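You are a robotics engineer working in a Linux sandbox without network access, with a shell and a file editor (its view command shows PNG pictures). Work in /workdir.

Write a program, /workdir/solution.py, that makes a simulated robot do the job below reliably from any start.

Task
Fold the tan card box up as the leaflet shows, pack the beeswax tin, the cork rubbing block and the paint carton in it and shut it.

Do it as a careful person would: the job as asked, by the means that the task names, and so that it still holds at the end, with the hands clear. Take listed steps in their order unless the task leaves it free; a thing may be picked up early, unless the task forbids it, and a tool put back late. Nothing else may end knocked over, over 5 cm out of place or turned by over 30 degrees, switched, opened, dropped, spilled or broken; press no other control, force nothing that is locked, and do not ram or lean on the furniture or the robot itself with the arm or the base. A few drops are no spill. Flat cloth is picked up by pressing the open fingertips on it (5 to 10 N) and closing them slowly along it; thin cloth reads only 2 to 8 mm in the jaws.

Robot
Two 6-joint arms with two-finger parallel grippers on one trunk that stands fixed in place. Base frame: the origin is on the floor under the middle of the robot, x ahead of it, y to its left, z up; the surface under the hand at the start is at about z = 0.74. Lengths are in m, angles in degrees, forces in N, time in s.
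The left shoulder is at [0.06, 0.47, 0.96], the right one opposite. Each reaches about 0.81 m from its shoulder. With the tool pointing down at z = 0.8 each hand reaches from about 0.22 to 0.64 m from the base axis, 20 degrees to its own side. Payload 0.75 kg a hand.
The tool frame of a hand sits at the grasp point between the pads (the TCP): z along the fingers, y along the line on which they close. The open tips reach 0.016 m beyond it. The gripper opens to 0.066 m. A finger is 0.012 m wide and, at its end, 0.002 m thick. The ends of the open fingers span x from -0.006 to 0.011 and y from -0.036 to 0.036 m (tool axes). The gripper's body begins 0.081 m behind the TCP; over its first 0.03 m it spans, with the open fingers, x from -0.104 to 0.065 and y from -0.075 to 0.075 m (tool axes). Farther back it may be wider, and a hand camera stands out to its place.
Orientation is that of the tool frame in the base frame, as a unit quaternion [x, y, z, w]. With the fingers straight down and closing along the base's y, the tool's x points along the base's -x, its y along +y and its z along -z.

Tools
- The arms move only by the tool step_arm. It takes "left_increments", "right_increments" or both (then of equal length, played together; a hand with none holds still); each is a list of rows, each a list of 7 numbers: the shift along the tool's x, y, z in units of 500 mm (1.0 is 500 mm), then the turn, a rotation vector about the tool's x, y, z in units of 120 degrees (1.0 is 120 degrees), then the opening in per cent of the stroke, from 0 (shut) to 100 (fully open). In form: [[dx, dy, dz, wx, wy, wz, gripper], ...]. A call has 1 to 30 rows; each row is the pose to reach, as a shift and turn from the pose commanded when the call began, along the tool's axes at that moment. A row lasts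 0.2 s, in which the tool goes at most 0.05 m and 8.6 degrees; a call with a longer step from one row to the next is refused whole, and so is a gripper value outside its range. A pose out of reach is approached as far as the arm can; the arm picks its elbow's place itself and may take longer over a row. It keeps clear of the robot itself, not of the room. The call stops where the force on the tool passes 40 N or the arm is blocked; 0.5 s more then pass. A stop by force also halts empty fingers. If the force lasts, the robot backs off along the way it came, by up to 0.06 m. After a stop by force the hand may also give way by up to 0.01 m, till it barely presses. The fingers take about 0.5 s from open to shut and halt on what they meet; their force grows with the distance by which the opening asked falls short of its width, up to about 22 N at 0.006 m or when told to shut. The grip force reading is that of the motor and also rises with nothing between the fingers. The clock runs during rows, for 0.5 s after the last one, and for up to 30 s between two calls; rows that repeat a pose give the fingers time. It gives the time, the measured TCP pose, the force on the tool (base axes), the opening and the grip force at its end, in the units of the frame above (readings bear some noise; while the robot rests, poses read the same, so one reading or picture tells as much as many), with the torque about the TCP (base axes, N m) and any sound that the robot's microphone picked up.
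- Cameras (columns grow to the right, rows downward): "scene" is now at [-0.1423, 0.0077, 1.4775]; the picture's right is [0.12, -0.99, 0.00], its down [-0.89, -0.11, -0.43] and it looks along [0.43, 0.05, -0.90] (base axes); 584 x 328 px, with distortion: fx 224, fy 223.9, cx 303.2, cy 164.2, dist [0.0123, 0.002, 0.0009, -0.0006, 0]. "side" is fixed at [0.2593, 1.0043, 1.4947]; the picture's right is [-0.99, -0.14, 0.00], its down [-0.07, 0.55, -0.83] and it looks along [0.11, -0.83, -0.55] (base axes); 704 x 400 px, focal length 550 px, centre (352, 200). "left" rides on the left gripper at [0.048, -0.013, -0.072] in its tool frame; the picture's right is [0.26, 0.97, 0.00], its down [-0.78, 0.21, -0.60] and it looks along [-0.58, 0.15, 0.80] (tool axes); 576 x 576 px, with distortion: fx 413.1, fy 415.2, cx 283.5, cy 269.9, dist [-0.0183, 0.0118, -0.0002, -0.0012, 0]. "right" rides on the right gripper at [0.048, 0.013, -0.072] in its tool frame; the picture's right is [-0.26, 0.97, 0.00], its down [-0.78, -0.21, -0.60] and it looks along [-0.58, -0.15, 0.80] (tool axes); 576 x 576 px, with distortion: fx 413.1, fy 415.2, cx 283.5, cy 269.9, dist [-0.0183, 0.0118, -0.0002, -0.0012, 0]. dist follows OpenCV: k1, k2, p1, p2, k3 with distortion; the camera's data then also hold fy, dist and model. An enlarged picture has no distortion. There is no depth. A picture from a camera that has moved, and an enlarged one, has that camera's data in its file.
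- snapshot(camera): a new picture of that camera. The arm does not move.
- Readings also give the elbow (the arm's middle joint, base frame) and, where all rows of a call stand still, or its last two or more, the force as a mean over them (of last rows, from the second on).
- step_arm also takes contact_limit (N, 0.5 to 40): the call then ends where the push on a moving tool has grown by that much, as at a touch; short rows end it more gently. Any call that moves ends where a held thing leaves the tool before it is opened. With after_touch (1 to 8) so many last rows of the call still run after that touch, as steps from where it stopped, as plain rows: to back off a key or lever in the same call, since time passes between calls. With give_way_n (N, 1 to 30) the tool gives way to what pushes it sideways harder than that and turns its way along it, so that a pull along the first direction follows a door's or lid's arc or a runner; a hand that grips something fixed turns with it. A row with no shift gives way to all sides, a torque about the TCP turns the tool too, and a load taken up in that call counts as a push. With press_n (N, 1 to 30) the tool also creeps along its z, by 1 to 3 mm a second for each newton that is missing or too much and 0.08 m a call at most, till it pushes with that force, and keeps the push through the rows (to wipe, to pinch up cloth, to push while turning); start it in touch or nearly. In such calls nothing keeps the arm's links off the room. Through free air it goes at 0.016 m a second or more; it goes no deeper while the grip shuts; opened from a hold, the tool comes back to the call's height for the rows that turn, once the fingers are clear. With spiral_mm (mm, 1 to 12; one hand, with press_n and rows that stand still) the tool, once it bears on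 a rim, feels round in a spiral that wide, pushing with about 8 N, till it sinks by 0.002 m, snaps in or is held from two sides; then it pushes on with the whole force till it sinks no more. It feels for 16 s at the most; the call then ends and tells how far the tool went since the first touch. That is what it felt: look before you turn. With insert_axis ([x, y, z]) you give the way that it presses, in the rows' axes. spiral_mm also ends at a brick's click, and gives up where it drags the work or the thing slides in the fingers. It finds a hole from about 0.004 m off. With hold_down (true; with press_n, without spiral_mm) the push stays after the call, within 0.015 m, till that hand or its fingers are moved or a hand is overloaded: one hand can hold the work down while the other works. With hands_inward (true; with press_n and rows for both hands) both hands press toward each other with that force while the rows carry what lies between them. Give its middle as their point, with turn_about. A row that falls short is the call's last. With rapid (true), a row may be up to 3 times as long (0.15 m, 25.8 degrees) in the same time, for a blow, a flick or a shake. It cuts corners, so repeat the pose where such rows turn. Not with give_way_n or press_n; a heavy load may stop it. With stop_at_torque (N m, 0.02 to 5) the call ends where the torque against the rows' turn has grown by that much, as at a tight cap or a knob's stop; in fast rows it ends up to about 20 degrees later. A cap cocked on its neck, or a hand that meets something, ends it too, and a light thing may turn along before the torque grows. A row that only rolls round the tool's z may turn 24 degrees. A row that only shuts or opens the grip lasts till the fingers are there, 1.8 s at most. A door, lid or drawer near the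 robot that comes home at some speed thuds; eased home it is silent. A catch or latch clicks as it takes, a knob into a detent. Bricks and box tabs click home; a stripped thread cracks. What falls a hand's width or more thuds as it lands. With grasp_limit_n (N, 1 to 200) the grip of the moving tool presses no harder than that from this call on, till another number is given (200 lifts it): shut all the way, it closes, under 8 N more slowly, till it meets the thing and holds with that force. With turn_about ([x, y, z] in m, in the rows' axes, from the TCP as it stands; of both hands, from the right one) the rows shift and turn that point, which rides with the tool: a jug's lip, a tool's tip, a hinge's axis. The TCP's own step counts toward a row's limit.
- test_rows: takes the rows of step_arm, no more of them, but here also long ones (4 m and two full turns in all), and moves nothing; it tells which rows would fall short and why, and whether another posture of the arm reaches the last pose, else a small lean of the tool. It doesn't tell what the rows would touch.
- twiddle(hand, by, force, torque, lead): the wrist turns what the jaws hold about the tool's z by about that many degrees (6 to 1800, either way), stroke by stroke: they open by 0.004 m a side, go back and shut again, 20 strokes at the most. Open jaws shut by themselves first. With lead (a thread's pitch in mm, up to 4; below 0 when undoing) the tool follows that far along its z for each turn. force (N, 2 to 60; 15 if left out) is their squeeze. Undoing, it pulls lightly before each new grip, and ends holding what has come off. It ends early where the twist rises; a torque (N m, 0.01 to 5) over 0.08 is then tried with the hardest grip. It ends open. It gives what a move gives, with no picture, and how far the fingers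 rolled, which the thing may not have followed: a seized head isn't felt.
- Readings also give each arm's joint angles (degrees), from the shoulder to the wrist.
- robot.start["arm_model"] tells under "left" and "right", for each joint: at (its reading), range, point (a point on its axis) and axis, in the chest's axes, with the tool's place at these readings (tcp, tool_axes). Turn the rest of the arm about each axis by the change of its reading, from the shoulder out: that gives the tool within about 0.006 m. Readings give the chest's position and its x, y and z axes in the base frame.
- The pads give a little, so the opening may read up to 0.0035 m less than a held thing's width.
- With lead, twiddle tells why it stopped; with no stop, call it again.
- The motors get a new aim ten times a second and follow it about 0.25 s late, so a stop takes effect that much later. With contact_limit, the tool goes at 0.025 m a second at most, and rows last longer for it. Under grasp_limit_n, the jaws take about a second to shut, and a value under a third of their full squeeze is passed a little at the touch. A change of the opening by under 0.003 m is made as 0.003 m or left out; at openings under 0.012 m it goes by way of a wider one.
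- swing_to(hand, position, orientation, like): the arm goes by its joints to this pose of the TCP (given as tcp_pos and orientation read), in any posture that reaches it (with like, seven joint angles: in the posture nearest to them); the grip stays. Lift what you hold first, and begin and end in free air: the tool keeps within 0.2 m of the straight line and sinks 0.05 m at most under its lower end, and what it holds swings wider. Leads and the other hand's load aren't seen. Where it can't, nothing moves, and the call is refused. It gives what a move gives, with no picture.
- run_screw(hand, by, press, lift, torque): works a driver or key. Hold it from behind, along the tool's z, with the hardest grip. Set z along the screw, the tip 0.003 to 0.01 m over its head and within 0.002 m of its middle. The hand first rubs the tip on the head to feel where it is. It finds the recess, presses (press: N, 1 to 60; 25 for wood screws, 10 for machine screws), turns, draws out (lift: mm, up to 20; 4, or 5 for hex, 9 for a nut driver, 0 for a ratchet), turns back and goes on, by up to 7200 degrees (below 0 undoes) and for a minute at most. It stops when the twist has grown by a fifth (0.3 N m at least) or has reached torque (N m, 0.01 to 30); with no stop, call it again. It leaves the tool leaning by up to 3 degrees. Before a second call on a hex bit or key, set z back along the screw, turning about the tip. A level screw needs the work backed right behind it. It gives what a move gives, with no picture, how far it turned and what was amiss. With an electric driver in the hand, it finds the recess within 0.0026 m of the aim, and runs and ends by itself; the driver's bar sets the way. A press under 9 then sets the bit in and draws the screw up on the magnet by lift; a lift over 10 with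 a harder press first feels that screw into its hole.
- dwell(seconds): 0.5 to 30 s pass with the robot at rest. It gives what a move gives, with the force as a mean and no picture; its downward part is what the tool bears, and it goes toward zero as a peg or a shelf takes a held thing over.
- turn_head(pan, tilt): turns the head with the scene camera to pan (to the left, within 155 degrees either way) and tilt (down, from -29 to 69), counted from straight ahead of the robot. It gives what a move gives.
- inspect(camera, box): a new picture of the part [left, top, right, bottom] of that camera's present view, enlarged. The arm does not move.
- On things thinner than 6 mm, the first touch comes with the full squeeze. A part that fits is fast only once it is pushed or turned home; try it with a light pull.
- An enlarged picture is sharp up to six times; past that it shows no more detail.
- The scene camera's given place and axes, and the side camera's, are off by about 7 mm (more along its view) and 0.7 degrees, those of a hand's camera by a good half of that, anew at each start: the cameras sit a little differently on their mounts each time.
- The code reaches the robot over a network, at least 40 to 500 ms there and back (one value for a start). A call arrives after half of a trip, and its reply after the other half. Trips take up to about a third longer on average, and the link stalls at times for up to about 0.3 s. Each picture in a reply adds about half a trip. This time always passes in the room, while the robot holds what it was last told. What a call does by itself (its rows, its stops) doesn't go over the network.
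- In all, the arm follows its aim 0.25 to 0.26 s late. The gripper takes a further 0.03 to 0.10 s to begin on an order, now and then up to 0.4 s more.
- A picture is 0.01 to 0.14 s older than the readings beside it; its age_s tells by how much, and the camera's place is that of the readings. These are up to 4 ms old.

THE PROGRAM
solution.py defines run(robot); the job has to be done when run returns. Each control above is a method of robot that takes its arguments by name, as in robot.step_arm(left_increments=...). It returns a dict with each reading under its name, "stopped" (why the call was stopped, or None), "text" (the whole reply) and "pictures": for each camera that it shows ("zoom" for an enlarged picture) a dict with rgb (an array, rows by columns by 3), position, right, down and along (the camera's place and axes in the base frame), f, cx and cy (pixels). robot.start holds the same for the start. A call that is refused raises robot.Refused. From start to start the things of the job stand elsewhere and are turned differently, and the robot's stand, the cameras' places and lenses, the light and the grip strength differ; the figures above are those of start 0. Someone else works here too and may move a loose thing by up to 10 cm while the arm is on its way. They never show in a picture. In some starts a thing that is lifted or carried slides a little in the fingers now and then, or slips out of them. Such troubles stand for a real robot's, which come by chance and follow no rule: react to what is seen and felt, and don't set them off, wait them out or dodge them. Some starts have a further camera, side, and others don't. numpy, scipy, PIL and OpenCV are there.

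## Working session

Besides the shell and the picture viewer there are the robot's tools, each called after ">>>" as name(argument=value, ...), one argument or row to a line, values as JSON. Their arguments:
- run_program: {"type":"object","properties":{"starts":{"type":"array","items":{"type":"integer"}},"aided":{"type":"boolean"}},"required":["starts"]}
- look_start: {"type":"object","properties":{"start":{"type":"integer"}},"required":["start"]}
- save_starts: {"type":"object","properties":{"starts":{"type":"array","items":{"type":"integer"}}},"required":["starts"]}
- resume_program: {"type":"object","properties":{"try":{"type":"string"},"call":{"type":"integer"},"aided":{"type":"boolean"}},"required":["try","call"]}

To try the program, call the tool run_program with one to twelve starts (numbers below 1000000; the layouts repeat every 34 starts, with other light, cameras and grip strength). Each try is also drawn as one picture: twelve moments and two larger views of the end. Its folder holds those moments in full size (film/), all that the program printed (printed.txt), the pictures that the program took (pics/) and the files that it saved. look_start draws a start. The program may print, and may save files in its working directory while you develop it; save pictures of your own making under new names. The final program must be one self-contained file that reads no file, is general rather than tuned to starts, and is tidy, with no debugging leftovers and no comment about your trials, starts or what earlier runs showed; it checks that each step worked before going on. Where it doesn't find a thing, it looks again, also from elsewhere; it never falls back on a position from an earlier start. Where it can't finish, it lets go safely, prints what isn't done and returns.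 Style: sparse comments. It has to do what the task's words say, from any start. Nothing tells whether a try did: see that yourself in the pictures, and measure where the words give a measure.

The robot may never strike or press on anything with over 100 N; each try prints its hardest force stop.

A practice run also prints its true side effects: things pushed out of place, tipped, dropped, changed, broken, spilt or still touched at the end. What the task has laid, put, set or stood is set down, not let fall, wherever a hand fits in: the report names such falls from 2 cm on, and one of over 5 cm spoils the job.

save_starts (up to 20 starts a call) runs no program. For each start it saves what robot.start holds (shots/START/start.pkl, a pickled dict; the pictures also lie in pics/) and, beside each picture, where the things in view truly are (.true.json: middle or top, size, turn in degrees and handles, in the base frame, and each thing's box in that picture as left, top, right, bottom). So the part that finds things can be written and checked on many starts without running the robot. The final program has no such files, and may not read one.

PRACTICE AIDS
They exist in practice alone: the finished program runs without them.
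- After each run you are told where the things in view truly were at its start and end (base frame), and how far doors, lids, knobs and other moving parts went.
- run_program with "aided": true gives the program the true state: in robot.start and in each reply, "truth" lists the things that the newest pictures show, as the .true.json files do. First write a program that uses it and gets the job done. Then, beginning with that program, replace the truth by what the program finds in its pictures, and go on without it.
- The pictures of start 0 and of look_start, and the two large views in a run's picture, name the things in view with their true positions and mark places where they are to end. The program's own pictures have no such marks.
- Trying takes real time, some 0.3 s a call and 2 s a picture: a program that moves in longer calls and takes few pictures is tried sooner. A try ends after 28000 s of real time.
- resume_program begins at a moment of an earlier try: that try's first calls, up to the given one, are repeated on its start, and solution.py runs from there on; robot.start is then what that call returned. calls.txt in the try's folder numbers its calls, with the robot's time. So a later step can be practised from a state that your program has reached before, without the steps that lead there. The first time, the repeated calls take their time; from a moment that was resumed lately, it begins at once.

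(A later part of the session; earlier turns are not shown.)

```bash
cd /workdir; cat src/a_base.py src/b_arm.py src/c_box.py src/d_rig.py
```

```text
import re
from itertools import islice, product

import cv2
import numpy as np
from scipy.ndimage import map_coordinates
from scipy.optimize import least_squares
from scipy.spatial.transform import Rotation

# Lengths are in mm. The box frame lies on the table under the middle of the
# box's floor: Y points to the front wall, X to the side away from the robot.
TABLE = 740.0
DECK = 186, 838  # front and top of the robot's own body, with a margin
CARD = 3.0
TIP = 16.0
STROKE = 66.0
HANDS = ("left", "right")
SIDE = {"left": 1, "right": -1}
EX, EY, EZ = np.eye(3)


class Failed(Exception):
    pass


class Stopped(Failed):
    pass


def vec(*a):
    return np.array(a, float)


def unit(v):
    return np.asarray(v, float) / np.linalg.norm(v)


def expm(w):
    return cv2.Rodrigues(np.asarray(w, float))[0]


def logm(R):
    return Rotation.from_matrix(R).as_rotvec()


def rot(axis, deg):
    return expm(unit(axis) * np.radians(deg))


def frame(z, y):
    z = unit(z)
    y = unit(y - z * (z @ y))
    return np.column_stack([np.cross(y, z), y, z])


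def polar(r, deg):
    return r * np.cos(np.radians(deg)), r * np.sin(np.radians(deg))


class Place:
    """A pose on the table."""

    def __init__(self, x, y, yaw):
        self.x, self.y, self.yaw = x, y, yaw
        self.o, self.R = vec(x, y, TABLE), rot(EZ, yaw)

    def world(self, p):
        return np.asarray(p, float) @ self.R.T + self.o

    def edges(self, edges):
        return self.world(edges[0]), edges[1] @ self.R.T, edges[2] @ self.R.T

    def local(self, p):
        return (np.asarray(p, float) - self.o) @ self.R

    def moved(self, x, y, yaw):
        return Place(self.x + x, self.y + y, self.yaw + yaw)

    def apart(self, other):
        """About how far the box's parts lie from where they would at the other place."""
        return np.linalg.norm(self.o - other.o) + 2.5 * abs(self.yaw - other.yaw)


def hull(gap):
    """Points on the hand's outside, in the tool's axes from the fingertips."""
    fingers = [(x, s * (gap / 2 + 2 + 0.47 * h), -h) for s in (1, -1) for h in range(0, 80, 10)
               for x in (-0.4 * h, 10 + 0.25 * h)]
    rail = [(x, y, -90) for x in (-25, 25) for y in np.linspace(-77, 77, 9)]
    cameras = [(x, y, z) for x, z in ((65, -85), (45, -85), (-90, -108), (-117, -108), (-117, -153))
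               for y in (-33, -11, 11, 33)]
    return np.array(fingers + rail + cameras)


class Arm:
    """Kinematics of one arm, with its joint offsets and friction."""

    USED = [0, 1, 3, 4, 5, 6]
    STRAIGHT = np.radians(11)
    FRICTION = vec(0.19, 1.18, 0.47, 0.17, 0.22, 0.17)
    SAG = vec(0, -1.37, -0.37, 0.05, -0.02, 0)
    WEIGHT = vec(21, 15)
    STIFFNESS = vec(150, 240, 300, 60, 80, 10) * 1000

    def __init__(self, name, start):
        m = start["arm_model"][name]
        chest = vec(*start["chest position"]) * 1000
        self.name = name
        self.at = np.radians(m["at"])[self.USED]
        self.range = np.radians(m["range"])[self.USED]
        self.range[2, 0] = self.STRAIGHT
        self.points = np.array(m["point"])[self.USED] * 1000 + chest
        self.axes = np.array([unit(m["axis"][i]) for i in self.USED])
        self.tcp = vec(*m["tcp"]) * 1000 + chest
        self.tool = Rotation.from_matrix(np.array(m["tool_axes"]).T).as_matrix()
        self.calib = np.zeros(15)
        self.bias = np.zeros(6)
        self.way = np.zeros(6)
        self.read(start)
        self.home = self.q
        self.aim = self.reading
        self.goal = self.pose()
        self.gap = min(self.width, STROKE)

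    def fk(self, q):
        R, t, axes, points = np.eye(3), np.zeros(3), [], []
        for a, c, d in zip(self.axes, self.points, q - self.at):
            axes.append(R @ a)
            points.append(R @ c + t)
            Q = expm(a * d)
            t, R = t + R @ (c - Q @ c), R @ Q
        p, axes = R @ self.tcp + t, np.array(axes)
        return p, R @ self.tool, np.vstack([np.cross(axes, p - points).T, axes.T])

    def true_fk(self, q, calib=None, lever=None):
        c = self.calib if calib is None else calib
        lever = self.fk(q)[2][2] if lever is None else lever
        d = c[:6].copy()
        d[[1, 2, 4]] += c[6:9] * (lever[[1, 2, 4]] + (500, 290, 0)) / 1000
        p, R, J = self.fk(q + d)
        return p + TIP * R[:, 2], R, J

    def ik(self, tip, R, q):
        """Joint readings at which the fingertips truly lie at this pose, and the miss."""
        w = vec(1, 1, 1, 200, 200, 200)
        for _ in range(40):
            p, Q, J = self.true_fk(q)
            e = np.r_[tip - TIP * R[:, 2] - p + TIP * Q[:, 2], logm(R @ Q.T)] * w
            if np.abs(e).max() < 0.03:
                break
            J = J * w[:, None]
            step = np.linalg.solve(J.T @ J + 30 * np.eye(6), J.T @ e)
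            q = q + step * min(1, 0.3 / np.abs(step).max())
            q = np.clip(q, self.range[:, 0] + 0.04, self.range[:, 1] - 0.04)
        return q, np.linalg.norm(e)

    def span(self, point):
        return np.linalg.norm((point - self.points[0])[:2])

    def bearing(self, point):
        x, y, _ = point - self.points[0]
        return np.degrees(np.arctan2(y, x))

    def reaches(self, tip, R):
        x, _, z = (tip + hull(STROKE) @ R.T).T
        if self.span(tip - 200 * R[:, 2]) > 588 or np.any((x < DECK[0]) & (z < DECK[1])):
            return False
        return self.ik(tip, R, self.q)[1] < 1

    def read(self, reply):
        pos = vec(*reply[self.name + "_tcp_pos"]) * 1000
        R = Rotation.from_quat(reply[self.name + "_orientation"]).as_matrix()
        q = np.radians(reply[self.name + "_joint angles"])[self.USED]
        p, Q, J = self.fk(q)
        w = vec(20, 20, 20, 1600, 1600, 1600)
        e = np.r_[pos - p, logm(R @ Q.T)] * w
        A = np.vstack([J * w[:, None], np.eye(6) * 2000])
        self.q = q + np.linalg.lstsq(A, np.r_[e, np.zeros(6)], rcond=None)[0]
        self.reading = pos, R
        self.width = reply[self.name + "_gripper_width"] * 1000
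        self.grip = reply[self.name + "_finger_force"]

    def pose(self):
        return self.true_fk(self.q)[:2]

    def lag(self, J, force=None):
        """By how much the joints stay behind their aims. Their friction grows with the load they bear."""
        torque = np.zeros(6) if force is None else J[:3].T @ force
        weight, borne = np.ones((2, 6))
        weight[1] = 0.36 + J[2, 1:3] @ (-0.0026, 0.0021)
        borne[1:3] = np.clip(np.abs(1 + torque[1:3] / (self.WEIGHT * J[2, 1:3])), 0.2, 1.5)
        return np.radians(weight * (self.way * borne * self.FRICTION + self.SAG)) + self.bias + torque / self.STIFFNESS

    def aims(self, path):
        """Poses to command, so that the arm follows the path in spite of its friction."""
        q, out = self.q, []
        for tip, R, gap, force in path:
            nxt, miss = self.ik(tip, R, q)
            if miss > (12 if tip[2] < TABLE + 90 else 60):
                raise Failed("the %s hand can't reach %s" % (self.name, tip.round()))
            self.way = np.clip(self.way + (nxt - q) / np.radians(0.15), -1, 1)
            q, J = nxt, self.fk(nxt)[2]
            out.append((*self.fk(q + self.lag(J, force))[:2], gap))
        self.wanted = q
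        return out



def mirrored(half):
    return half + [(-x, y) for x, y in half[::-1]]


# Each panel's parent, the way it points on the flat blank, and how far out its crease lies.
CREASES = {
    "front": ("floor", EY, 86.6), "top": ("front", EY, 135.5), "inner": ("top", EY, 142.4),
    "back": ("floor", -EY, 86.6), "lid": ("back", -EY, 135.5), "flap": ("lid", -EY, 298.5)}
PANELS = {
    "floor": mirrored([(91.5, -86.6), (91.5, 86.6)]),
    "front": mirrored([(93, 86.6), (93, 135.5)]),
    "top": mirrored([(88.7, 135.5), (88.4, 142.4)]),
    "inner": mirrored([(88.4, 142.4), (86, 188.7), (68, 188.7), (66, 191.7), (35, 191.7), (33, 188.7)]),
    "back": mirrored([(93, -135.5), (93, -86.6)]),
    "lid": mirrored([(87.3, -298), (87.3, -135.5)]),
    "flap": mirrored([(70.5, -337.5), (82, -298)])}
for _name, _s in (("far", 1), ("near", -1)):
    for _part, _crease, _outline in (
            ("side", ("floor", _s * EX, 91.5), [(91.5, -83.3), (140.3, -83.3), (140.3, 83.3), (91.5, 83.3)]),
            ("front ear", (_name + " side", EY, 83.3),
             [(95, 83.3), (138.3, 83.3), (138.3, 123), (128.7, 142.7), (95, 142.7)]),
            ("back ear", (_name + " side", -EY, 83.3),
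             [(95, -139), (128.3, -139), (138.3, -119.3), (138.3, -83.3), (95, -83.3)]),
            ("wing", ("lid", _s * EX, 87), [(87, -290), (127.7, -274.3), (127.7, -185.3), (117, -166),
                                            (110, -156), (103, -148), (95, -142.6), (87, -141.7)])):
        CREASES[_name + " " + _part] = _crease
        PANELS[_name + " " + _part] = [(_s * x, y) for x, y in _outline][::_s]
SLOTS = [[(s * 32.7, 82), (s * 69, 82), (s * 69, 77.3), (s * 32.7, 77.3)][::s] for s in (1, -1)]


def folded(panel, points, angles):
    """Where points of the flat blank lie once the creases have these angles."""
    p = np.asarray(points, float)
    while panel in CREASES:
        parent, out, distance = CREASES[panel]
        crease = out * distance + EZ * CARD / 2
        p = (p - crease) @ rot(np.cross(out, EZ), angles.get(panel, 0)).T + crease
        panel = parent
    return p


def rim(outline, z, step=4):
    """Points along a counterclockwise outline, and its direction there."""
    points, ways = [], []
    for a, b in zip(outline, outline[1:] + outline[:1]):
        a, d = vec(*a, z), vec(*b, z) - (*a, z)
        n = int(np.linalg.norm(d) / step)
        points += [a + d * (k + 0.5) / n for k in range(n)]
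        ways += [unit(d)] * n
    return np.array(points), np.array(ways)


def covers(panel, points, margin=0.0):
    outline = np.float32(PANELS[panel])
    return np.array([cv2.pointPolygonTest(outline, (float(x), float(y)), True) > margin for x, y, _ in points])


def blank_edges():
    """Points, directions and outward normals of the flat blank's cut edges."""
    P, T = map(np.vstack, zip(*(rim(outline, CARD) for outline in [*PANELS.values(), *SLOTS])))
    N = np.cross(T, EZ)
    free = ~np.any([covers(panel, P + 3.5 * N, -0.5) for panel in PANELS], 0)
    free |= (np.abs(P[:, 1] - 79.6) < 3) & (np.abs(P[:, 0]) < 80)
    return np.array([P[free], T[free], N[free]])


def folded_rim(panel, angles, z):
    P, T = rim(PANELS[panel], z)
    moved = folded(panel, P, angles)
    return moved, folded(panel, P + T, angles) - moved


def slabs(angles, panels=PANELS):
    return [folded(panel, [(x, y, z) for x, y in PANELS[panel] for z in (0, CARD)], angles) for panel in panels]


def hidden_by_card(eye, points, angles):
    """Which points of the box frame can't be seen from there for the box's own panels."""
    hidden = np.zeros(len(points), bool)
    for panel in PANELS:
        origin, *ends = folded(panel, np.vstack([0 * EZ, np.eye(3)]) + EZ * CARD / 2, angles)
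        e, p = (eye - origin) @ (ends - origin).T, (points - origin) @ (ends - origin).T
        through = np.flatnonzero((p[:, 2] * e[2] < 0) & (np.abs(p[:, 2]) > CARD))
        if len(through):
            p = p[through]
            hidden[through] |= covers(panel, p + (e - p) * p[:, 2:] / (p[:, 2:] - e[2]), -1.5)
    return hidden


def carried_by(name):
    """A panel and all that hang on it."""
    return [name] + [p for child, (parent, _, _) in CREASES.items() if parent == name for p in carried_by(child)]


class Item:
    """A thing to pack. Its hues are given as shares of the card's, its slot in the box frame."""

    HEIGHT = 20

    def __init__(self, name, length, width, hues, slot, rough=False):
        self.name, self.width, self.hues, self.slot, self.rough = name, width, hues, slot, rough
        self.round = length == width
        if self.round:
            self.outline = np.array([(*polar(width / 2, a), 0) for a in range(0, 360, 20)])
        else:
            corners = mirrored([(length / 2, -width / 2), (length / 2, width / 2)])
            self.outline = np.vstack([rim(corners, 0, 10)[0], np.c_[corners, np.zeros(4)]])
        self.solid = np.vstack([self.outline, self.outline + self.HEIGHT * EZ])
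        self.top = (0.92 if self.round else 1) * self.outline + self.HEIGHT * EZ
        self.place = None
        self.stowed = False

def tool(look, point=0.0, lean=0.0):
    """Tool axes: its camera faces the bearing `look`, its fingers lean toward the bearing `point`."""
    R = rot(EZ, look) @ np.diag([-1.0, 1, -1])
    return rot(vec(*polar(1, point - 90), 0), lean) @ R


class Rig:
    """Moves the fingertips along paths given in the base frame."""

    def __init__(self, robot):
        self.robot = robot
        self.arms = {h: Arm(h, robot.start) for h in HANDS}
        self.reply = robot.start
        self.carrying = False
        self.adrift = set(HANDS)
        self.clicks = 0

    def take(self, reply):
        self.reply = reply
        self.clicks += str(reply.get("heard")).count("click")
        for arm in self.arms.values():
            arm.read(reply)

    def path(self, hand, *stations, step=25.0, turn=6.0):
        """Straight lines through stations (tip, axes, gap, force); what is None stays as it was."""
        arm = self.arms[hand]
        (p, R), gap, out = arm.goal, arm.gap, []
        for station in stations:
            p1, R1, gap1, force = (*station, None, None, None)[:4]
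            p1, R1 = p if p1 is None else p1, R if R1 is None else R1
            gap = gap if gap1 is None else gap1
            w = logm(R.T @ R1)
            n = max(1, int(np.ceil(max(np.linalg.norm(p1 - p) / step, np.degrees(np.linalg.norm(w)) / turn))))
            out += [(p + (p1 - p) * k / n, R @ expm(w * k / n), gap, force) for k in range(1, n + 1)]
            p, R = p1, R1
        return out

    def rows(self, aims):
        """The hands' aims side by side, in steps that are short enough for a row."""
        count = max(map(len, aims.values()), default=0)
        aims = {h: a + a[-1:] * (count - len(a)) for h, a in aims.items()}
        last, rows = {h: (*self.arms[h].aim, self.arms[h].gap) for h in aims}, []
        for k in range(count):
            turns = {h: logm(last[h][1].T @ aims[h][k][1]) for h in aims}
            n = 1 + int(max(max(np.linalg.norm(aims[h][k][0] - last[h][0]) / 48,
                                np.degrees(np.linalg.norm(turns[h])) / 8.3) for h in aims))
            for t in np.arange(1, n + 1) / n:
                rows.append({h: (last[h][0] + (aims[h][k][0] - last[h][0]) * t,
                                 last[h][1] @ expm(turns[h] * t), aims[h][k][2]) for h in aims})
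            last = rows[-1]
        return rows

    def send(self, aims, **options):
        rows = self.rows(aims)
        while rows:
            part, call = rows[:30], {}
            for h in part[0]:
                p0, R0 = self.arms[h].aim
                call[h + "_increments"] = [
                    [*(R0.T @ (p - p0) / 500).tolist(), *(np.degrees(logm(R0.T @ R)) / 120).tolist(),
                     float(np.clip(gap / STROKE * 100, 0, 100))] for p, R, gap in (row[h] for row in part)]
                self.arms[h].aim, self.arms[h].gap = part[-1][h][:2], part[-1][h][2]
            self.take(self.robot.step_arm(**call, **options))
            stop = self.reply["stopped"]
            self.note_shortfall()
            if not stop:
                rows = rows[30:]
                continue
            # A stop sets the commanded poses of both hands to their measured ones.
            before = {h: (*arm.aim, arm.gap) for h, arm in self.arms.items()}
            for arm in self.arms.values():
                arm.aim = arm.reading
            self.adrift.update(HANDS)
            if "left the tool" not in stop or self.carrying:
                for arm in self.arms.values():
                    arm.goal = arm.pose()
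                raise Stopped(stop[:90])
            note('(slipped off)')
            rows = [{**before, **row} for row in rows[max(int(re.search(r"\d+", stop).group()) - 2, 0):]]
            rows = self.rows({h: [row[h] for row in rows] for h in HANDS})

    def note_shortfall(self):
        """Where a pose was out of reach, the robot's commanded pose is no longer the aim kept here."""
        for hand, short in re.findall(r"(\w+) hand out of reach.*short by ([\d.]+) m", self.reply["text"]):
            self.adrift.add(hand)
            note('(short %s)' % short)
            if float(short) > 0.012 and not self.reply["stopped"]:
                self.arms[hand].aim = self.arms[hand].reading
                raise Failed("the %s hand fell short of its aim" % hand)

    def swing(self, hand, tip, R):
        """Go by the joints, in free air. It also makes the commanded pose and the aim one again."""
        arm = self.arms[hand]
        q = arm.wanted = arm.ik(tip, R, arm.home)[0]
        p, Q, _ = arm.fk(q + arm.lag(arm.fk(q)[2]))
        self.take(self.robot.swing_to(hand=hand, position=(p / 1000).tolist(),
                                      orientation=Rotation.from_matrix(Q).as_quat().tolist(),
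                                      like=np.insert(np.degrees(q), 2, 0).tolist()))
        arm.aim, arm.goal = (p, Q), (tip, R)
        self.adrift.discard(hand)

    def play(self, paths, **options):
        aims = {h: self.arms[h].aims(path) for h, path in paths.items()}
        for h, path in paths.items():
            self.arms[h].goal = path[-1][:2]
        self.send(aims, **options)

    def move(self, hand, *stations, step=25.0, turn=6.0, **options):
        self.play({hand: self.path(hand, *stations, step=step, turn=turn)}, **options)

    def miss(self, hand):
        arm = self.arms[hand]
        return arm.pose()[0] - arm.goal[0]

    def settle(self, hand, within=1.5, tries=3):
        """In free air: correct what the friction left over."""
        arm = self.arms[hand]
        for _ in range(tries):
            if np.linalg.norm(self.miss(hand)) < within:
                break
            short = arm.wanted - arm.q
            lagging = (short * arm.way > 0) & (np.abs(arm.way) > 0.6)
            arm.bias = np.clip(arm.bias + 0.6 * np.clip(short, -0.005, 0.005) * lagging, -0.008, 0.008)
            self.move(hand, (None,))

    def insist(self, hand, way, force):
        """Against a load: push on by what the hand is still short of its goal."""
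        arm = self.arms[hand]
        goal, extra = arm.goal, 0
        for _ in range(3):
            self.take(self.robot.dwell(seconds=1))
            short = (goal[0] - arm.pose()[0]) @ way
            if short < 1 or extra > 5:
                break
            extra += min(short, 4)
            self.move(hand, (goal[0] + extra * way, None, None, force * way))
        arm.goal = goal

    def look(self, camera):
        return View(self.robot.snapshot(camera=camera)["pictures"][camera], camera)
```

```bash
cd /workdir; cat src/c_vision.py src/e_survey.py
```

```text
class View:
    """An undistorted picture with its camera's pose."""

    def __init__(self, pic, camera=None):
        self.camera = camera
        self.f = vec(pic["f"], pic.get("fy", pic["f"]))
        self.c = vec(pic["cx"], pic["cy"])
        self.rgb = np.ascontiguousarray(pic["rgb"])
        if pic.get("dist") is not None:
            K = np.array([[self.f[0], 0, self.c[0]], [0, self.f[1], self.c[1]], [0, 0, 1]])
            self.rgb = cv2.undistort(self.rgb, K, vec(*pic["dist"]))
        axes = np.column_stack([pic["right"], pic["down"], pic["along"]])
        self.given = vec(*pic["position"]) * 1000, Rotation.from_matrix(axes).as_matrix()
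        self.pose = self.given
        im = cv2.GaussianBlur(self.rgb.astype(np.float32), (0, 0), 0.8)
        top = im.max(2)
        self.tan, self.red = im[..., 0] - im[..., 2], im[..., 0]
        grey = ((top - im.min(2) < 0.24 * top) | (top < 25)).astype(np.uint8)
        self.hidden = cv2.dilate(cv2.morphologyEx(grey, cv2.MORPH_OPEN, np.ones((11, 11))), np.ones((7, 7)))

    def pixels(self, P, pose=None):
        p, R = pose or self.pose
        d = (np.atleast_2d(P) - p) @ R
        return self.c + self.f * d[:, :2] / np.maximum(d[:, 2:], 1)

    def on_plane(self, uv, z):
        p, R = self.pose
        uv = np.atleast_2d(uv)
        rays = np.c_[(uv - self.c) / self.f, np.ones(len(uv))] @ R.T
        return p + rays * ((z - p[2]) / rays[:, 2:])

    def sample(self, image, uv, outside, order=1):
        return map_coordinates(image, [uv[..., 1], uv[..., 0]], order=order, cval=outside)

    def across(self, edges, pose=None):
        """The pixels of edge points, and the edges' normals in the picture."""
        P, T, N = edges
        u = self.pixels(P, pose)
        t = self.pixels(P + T, pose) - u
        n = self.pixels(P + N, pose) - u
        t /= np.linalg.norm(t, axis=1, keepdims=True) + 1e-9
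        n -= t * (n * t).sum(1, keepdims=True)
        return u, n / (np.linalg.norm(n, axis=1, keepdims=True) + 1e-9)

    def cover(self, place, parts):
        mask = np.zeros(self.tan.shape, np.uint8)
        for part in parts:
            cv2.fillConvexPoly(mask, cv2.convexHull(np.int32(self.pixels(place.world(part)) * 16)), 1, shift=4)
        return mask

    def best_fold(self, box, angles, name, choices):
        """Which of these ways to fold a panel, and those that hang on it, agrees best with the picture."""
        moving, scores = carried_by(name), []
        rest = self.cover(box, slabs(angles, [p for p in PANELS if p not in moving]))
        card, table = colour_masks(self.rgb)
        votes = (np.float32(card) - table) * (rest == 0)
        flat = np.vstack([rim(PANELS[p], 0)[0] for p in moving])
        loose = np.tile(flat @ CREASES[name][1] > CREASES[name][2] + 8, 2)
        scale = (self.f[0] / np.linalg.norm(box.o - self.pose[0])) ** 2 * loose.sum() * 40
        for choice in choices:
            trial = {**angles, **choice}
            P, T = map(np.vstack, zip(*(folded_rim(p, trial, z) for z in (0, CARD) for p in moving)))
            eye = box.local(self.pose[0])
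            u, n = self.across(box.edges((P, T, np.cross(T, P - eye) / 1000)))
            seen = loose & ~hidden_by_card(eye, P, trial) & (self.sample(self.hidden, u, 1, 0) == 0)
            step = np.abs(self.sample(self.red, u + 1.5 * n, 0) - self.sample(self.red, u - 1.5 * n, 0))
            edge = np.sum(np.minimum(step[seen] / 30, 1) - 0.3) / loose.sum()
            scores.append(edge + np.sum(votes * self.cover(box, slabs(trial, moving))) / scale)
        return choices[np.argmax(scores)]

    def silhouette(self, box, angles, skip=()):
        """The edges, in the box frame, at which the folded box stands out against the table."""
        mask = self.cover(box, slabs(angles))
        P, T = map(np.vstack, zip(*(folded_rim(panel, angles, z) for panel in PANELS if panel not in skip
                                    for z in (0, CARD))))
        N = np.cross(T, P - box.local(self.pose[0]))
        N /= np.linalg.norm(N, axis=1, keepdims=True)
        edges = np.array([np.r_[P, P], np.r_[T, T], np.r_[N, -N]])
        u, n = self.across(box.edges(edges))
        free = [self.sample(mask, u + n * k, 1, 0) == 0 for k in (1.6, 3, 5)]
        return edges[:, np.all(free, 0)]

    def find_edges(self, edges, reach, pose=None):
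        """Where the card ends near these edge points: their indices, pixels and normals."""
        (p, R), P = pose or self.pose, edges[0]
        u, n = self.across(edges, pose)
        s = np.arange(-reach - 1, reach + 1.01, 0.5)
        S = u[:, None] + n[:, None] * s[None, :, None]
        v, hidden = self.sample(self.tan, S, np.nan), self.sample(self.hidden, S, 1, 0)
        g = np.nan_to_num(v[:, :-4] - v[:, 4:]) * (hidden[:, 2:-2] == 0)
        i, k = np.arange(len(P)), g.argmax(1)
        ok = (g[i, k] > 10) & (k > 0) & (k < g.shape[1] - 1) & ((P - p) @ R[:, 2] > 30)
        k = np.clip(k, 1, g.shape[1] - 2)
        bend = np.minimum(g[i, k - 1] - 2 * g[i, k] + g[i, k + 1], -1e-6)
        off = s[2:-2][k] + np.clip(0.25 * (g[i, k - 1] - g[i, k + 1]) / bend, -0.5, 0.5)
        return i[ok], (u + n * off[:, None])[ok], n[ok]

    def align(self, edges, reaches, turn=(0, 0, 0), spread=(8, 0.06)):
        """The camera pose that lays the edge points on the picture, and how many fit."""
        p, R = self.pose
        pivot = p + 100 * R[:, 2]

        def moved(x):
            Q = expm(R @ x[3:])
            return pivot + Q @ (p - pivot) + x[:3], Q @ R

        x = np.r_[0.0, 0, 0, turn]
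        for reach in reaches:
            i, uv, n = self.find_edges(edges, reach, moved(x))
            weight = max(reach / 8, 0.5) / np.repeat(spread, 3)
            fit = least_squares(
                lambda y: np.r_[((self.pixels(edges[0][i], moved(y)) - uv) * n).sum(1), y * weight], x,
                loss="cauchy", f_scale=max(reach / 6, 0.7), x_scale=[1] * 3 + [0.01] * 3, max_nfev=12)
            x = fit.x
        return moved(x), int((np.abs(fit.fun[:-6]) < 1).sum())



def hue(rgb):
    """From 0 for red to 1 for yellow, and -1 for what has no warm colour. Blurred rims take it from within."""
    r, g, b = np.moveaxis(cv2.blur(rgb, (3, 3)).astype(np.float32) + 1, -1, 0)
    warm = np.float32((r > 1.25 * b) & (r > 0.98 * g) & (r > 35))
    weight = cv2.erode(warm, np.ones((5, 5))) + 0.01 * warm
    yellow, red = (cv2.GaussianBlur(weight * (c - b), (0, 0), 2) for c in (g, r))
    return np.where(warm > 0, yellow / (red + 1e-6), -1)


class Plan:
    """A picture laid flat on a level plane, as a map of square cells."""

    def __init__(self, view, low, high, cell, z=TABLE):
        self.view, self.low, self.cell, self.z = view, vec(*low), cell, z
        xs, ys = (np.arange(a, b, cell) for a, b in zip(low, high))
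        self.points = np.stack([*np.meshgrid(xs, ys, indexing="ij"), np.full((len(xs), len(ys)), z)], -1)
        self.uv = view.pixels(self.points.reshape(-1, 3)).reshape(len(xs), len(ys), 2).astype(np.float32)
        self.rgb = cv2.remap(view.rgb, self.uv, None, cv2.INTER_LINEAR)

    def cells(self, points):
        return np.round((points[..., :2] - self.low) / self.cell).astype(np.int32)

    def paint(self, layer, points, value):
        cv2.fillConvexPoly(layer, cv2.convexHull(self.cells(points)[:, ::-1].copy()), float(value))

    def read(self, layer, points):
        i, j = np.moveaxis(np.clip(self.cells(points), 0, np.array(layer.shape) - 1), -1, 0)
        return layer[i, j]

    def match(self, parts, faces, near, yaws, inside, outside, reach=np.inf):
        """The place at which a thing's faces cover most of `inside`, with most of `outside` around its parts."""
        far = np.linalg.norm((self.points - near.o)[..., :2], axis=2) > reach
        best, ring = (-np.inf, near), np.ones((int(24 / self.cell) + 1,) * 2)
        for yaw in yaws:
            shadows = [self.view.on_plane(self.view.pixels(Place(near.x, near.y, yaw).world(part)), self.z) - near.o
                       for part in parts + faces]
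            half = int(np.abs(np.vstack(shadows)[:, :2]).max() / self.cell) + len(ring)
            whole, face = np.zeros((2, 2 * half + 1, 2 * half + 1), np.float32)
            for k, shadow in enumerate(shadows):
                corners = cv2.convexHull(np.int32(shadow[:, 1::-1] / self.cell + half + 0.5))
                cv2.fillConvexPoly(whole if k < len(parts) else face, corners, 1)
            outer, inner = cv2.dilate(whole, ring) - whole, face - cv2.erode(face, ring)
            score = cv2.filter2D(np.float32(inside), -1, 0.3 * inner / inner.sum() + 0.2 * face / face.sum())
            score += cv2.filter2D(np.float32(outside), -1, 0.5 * outer / outer.sum()) - 2 * far
            i, j = np.unravel_index(score.argmax(), score.shape)
            if score[i, j] > best[0]:
                best = score[i, j], Place(*self.points[i, j, :2], yaw)
        return best


def colour_masks(rgb):
    r, g, b = np.moveaxis(rgb.astype(np.float32) + 1, -1, 0)
    return (r > 1.3 * b) & (r > 1.03 * g) & (r < 1.55 * g) & (r > 45), (g > 1.15 * r) & (b > r * 0.95)


class Survey:
    """Finds the blank and uses it as the target that ties cameras and arms together."""

    def __init__(self, rig):
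        self.rig = rig
        self.blank = blank_edges()
        self.head_fix = np.zeros(6)
        self.head = None
        self.card_hue = {}

    def aim_head(self, pan=0, tilt=52):
        self.rig.take(self.rig.robot.turn_head(pan=pan, tilt=tilt))
        self.head = self.rig.look("scene")

    def fixed(self, pose, fix):
        p, R = pose
        return p + R @ fix[:3], R @ expm(fix[3:])

    def zoom(self, points):
        """An enlarged head camera picture that takes in these points."""
        uv = self.head.pixels(points)
        height, width = self.head.rgb.shape[:2]
        half = max(np.ptp(uv[:, 0]) + 12, (np.ptp(uv[:, 1]) + 12) * width / height, width / 6) / 2
        half = vec(half, half * height / width)
        middle = (uv.min(0) + uv.max(0)) / 2
        box = np.clip(np.r_[middle - half, middle + half], 0, (width, height) * 2)
        view = View(self.rig.robot.inspect(camera="scene", box=[int(v) for v in box])["pictures"]["zoom"], "scene")
        view.pose = self.fixed(view.given, self.head_fix)
        return view

    def table_view(self):
        return self.zoom([(x, y, TABLE) for x in (200, 700) for y in (-500, 430)])

    def search(self, view, angles, near=None):
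        """The rough place at which the box's shape best explains the picture."""
        plan = Plan(view, (0, -660), (760, 560), 3)
        card, table = map(np.float32, colour_masks(plan.rgb))
        near, reach, swing = (near, 130, 45) if near else (Place(335, 0, 0), 280, 60)
        yaws = near.yaw + np.arange(-swing, swing + 1, 3)
        return plan.match(slabs(angles), slabs(angles), near, yaws, card - table, table - 0.5 * card, reach)[1]

    def note_hue(self, view, box, angles):
        hues = hue(view.rgb)[(view.cover(box, slabs(angles)) > 0) & (view.hidden == 0)]
        if np.sum(hues > 0) > 1000:
            self.card_hue[view.camera] = np.median(hues[hues > 0])

    def find_item(self, view, item, low, high):
        """The item's place within these bounds, if it is seen there."""
        ratio = hue(view.rgb) / self.card_hue[view.camera]
        likeness = np.clip(np.minimum(ratio - item.hues[0], item.hues[1] - ratio) / 0.02, -1, 1)
        near, yaws = Place(*np.add(low, high) / 2, 0), np.arange(-90, 90, 12)
        for cell in (3, 1):
            plan = Plan(view, low, high, cell, TABLE + item.HEIGHT)
            like = view.sample(likeness, plan.uv, 0)
            shown = (view.sample(view.hidden, plan.uv, 1, 0) == 0) | (like > 0)
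            score, near = plan.match([item.solid], [item.top], near, yaws[:1] if item.round else yaws, like * shown, -like)
            low, high, yaws = near.o[:2] - 80, near.o[:2] + 80, near.yaw + np.arange(-12, 13, 2)
        self.score = score
        return near if score > 0.72 else None

    def track(self, view, box, angles, skip=(), reaches=(20, 12, 8, 5, 3, 2)):
        """The box's place from its outline, and the share of the outline in view that fits."""
        x, edges = vec(box.x, box.y, box.yaw), view.silhouette(box, angles, skip)
        for reach in reaches:
            i, uv, n = view.find_edges(Place(*x).edges(edges), reach)
            if len(i) < 30:
                return box, 0
            fit = least_squares(lambda y: ((view.pixels(Place(*y).world(edges[0, i])) - uv) * n).sum(1), x,
                                loss="cauchy", f_scale=max(reach / 5, 0.7))
            x = fit.x
        shown = view.sample(view.hidden, view.pixels(Place(*x).world(edges[0])), 1, 0) == 0
        return Place(*x), np.sum(np.abs(fit.fun) < 1.2) / max(shown.sum(), 60)

    def find_blank(self):
        for pan, tilt in ((0, 52), (0, 62), (-20, 52), (20, 52)):
            self.aim_head(pan, tilt)
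            view = self.table_view()
            box, share = self.track(view, self.search(view, {}), {}, reaches=(8, 5, 3, 2))
            if share > 0.4:
                return box
        raise Failed("the box's blank isn't seen")

    def blank_view(self, box):
        edges = box.edges(self.blank)
        view = self.zoom(edges[0])
        view.pose = view.align(edges, (6, 3, 2))[0]
        self.note_hue(view, box, {})
        return view

    def still_there(self, box):
        view = self.zoom(box.world(self.blank[0]))
        view.pose = view.given
        now, share = self.track(view, box, {})
        return share > 0.4 and now.apart(box) < 4

    def forget(self):
        self.head_fix = np.zeros(6)
        for arm in self.rig.arms.values():
            arm.calib = np.zeros(15)

    def hand_pose(self, arm, shot, calib):
        q, lever, offset, turn = shot
        tip, R, _ = arm.true_fk(q, calib, lever)
        return tip + R @ (offset + calib[9:12]), R @ expm(calib[12:]) @ turn

    def hand_view(self, hand):
        arm, view = self.rig.arms[hand], self.rig.look(hand)
        p, R, J = arm.fk(arm.q)
        view.shot = arm.q, J[2], R.T @ (view.given[0] - p) - TIP * EZ, R.T @ view.given[1]
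        view.pose = self.hand_pose(arm, view.shot, arm.calib)
        return view

    def adjust(self, views, box):
        """Joint offsets, camera mounts and the blank's place that agree with all pictures."""
        arms = self.rig.arms
        arm_spread = np.r_[np.radians([1, 1.2, 1.5, 2.5, 2.5, 2.5, 2, 2, 2]), 3, 3, 3, [0.005] * 3]
        spread = np.r_[arm_spread, arm_spread, 5, 5, 7, [0.01] * 3, 10, 10, 1]
        prior = np.r_[np.zeros(36), box.x, box.y, box.yaw]
        part = {"left": slice(0, 15), "right": slice(15, 30), "scene": slice(30, 36)}

        def pose(view, x):
            if view.camera == "scene":
                return self.fixed(view.given, x[part["scene"]])
            return self.hand_pose(arms[view.camera], view.shot, x[part[view.camera]])

        def misfit(k, x):
            view, (i, uv, n) = views[k], found[k]
            return ((view.pixels(Place(*x[36:]).world(self.blank[0, i]), pose(view, x)) - uv) * n).sum(1)

        found = [view.find_edges(box.edges(self.blank), 3) for view in views]
        x = np.r_[arms["left"].calib, arms["right"].calib, self.head_fix, box.x, box.y, box.yaw]
        for scale in (50, 10, 3, 1, 1, 1):
            H, g = np.eye(39), (x - prior) / spread
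            for k, view in enumerate(views):
                r, J = misfit(k, x), np.zeros((len(found[k][0]), 39))
                for j in np.r_[part[view.camera], 36:39]:
                    J[:, j] = (misfit(k, x + 0.01 * spread * np.eye(39)[j]) - r) / 0.01
                w = 0.06 / (1 + (r / scale) ** 2)
                H, g = H + J.T @ (J * w[:, None]), g + J.T @ (w * r)
            x = x - spread * np.linalg.solve(H, g)
        arms["left"].calib, arms["right"].calib, self.head_fix = x[:15], x[15:30], x[30:36]
        note([round(np.mean(np.abs(misfit(k, x)) < 1.5), 1).item() for k in range(len(views))] if len(views) > 8 else '')
        return Place(*x[36:])
```

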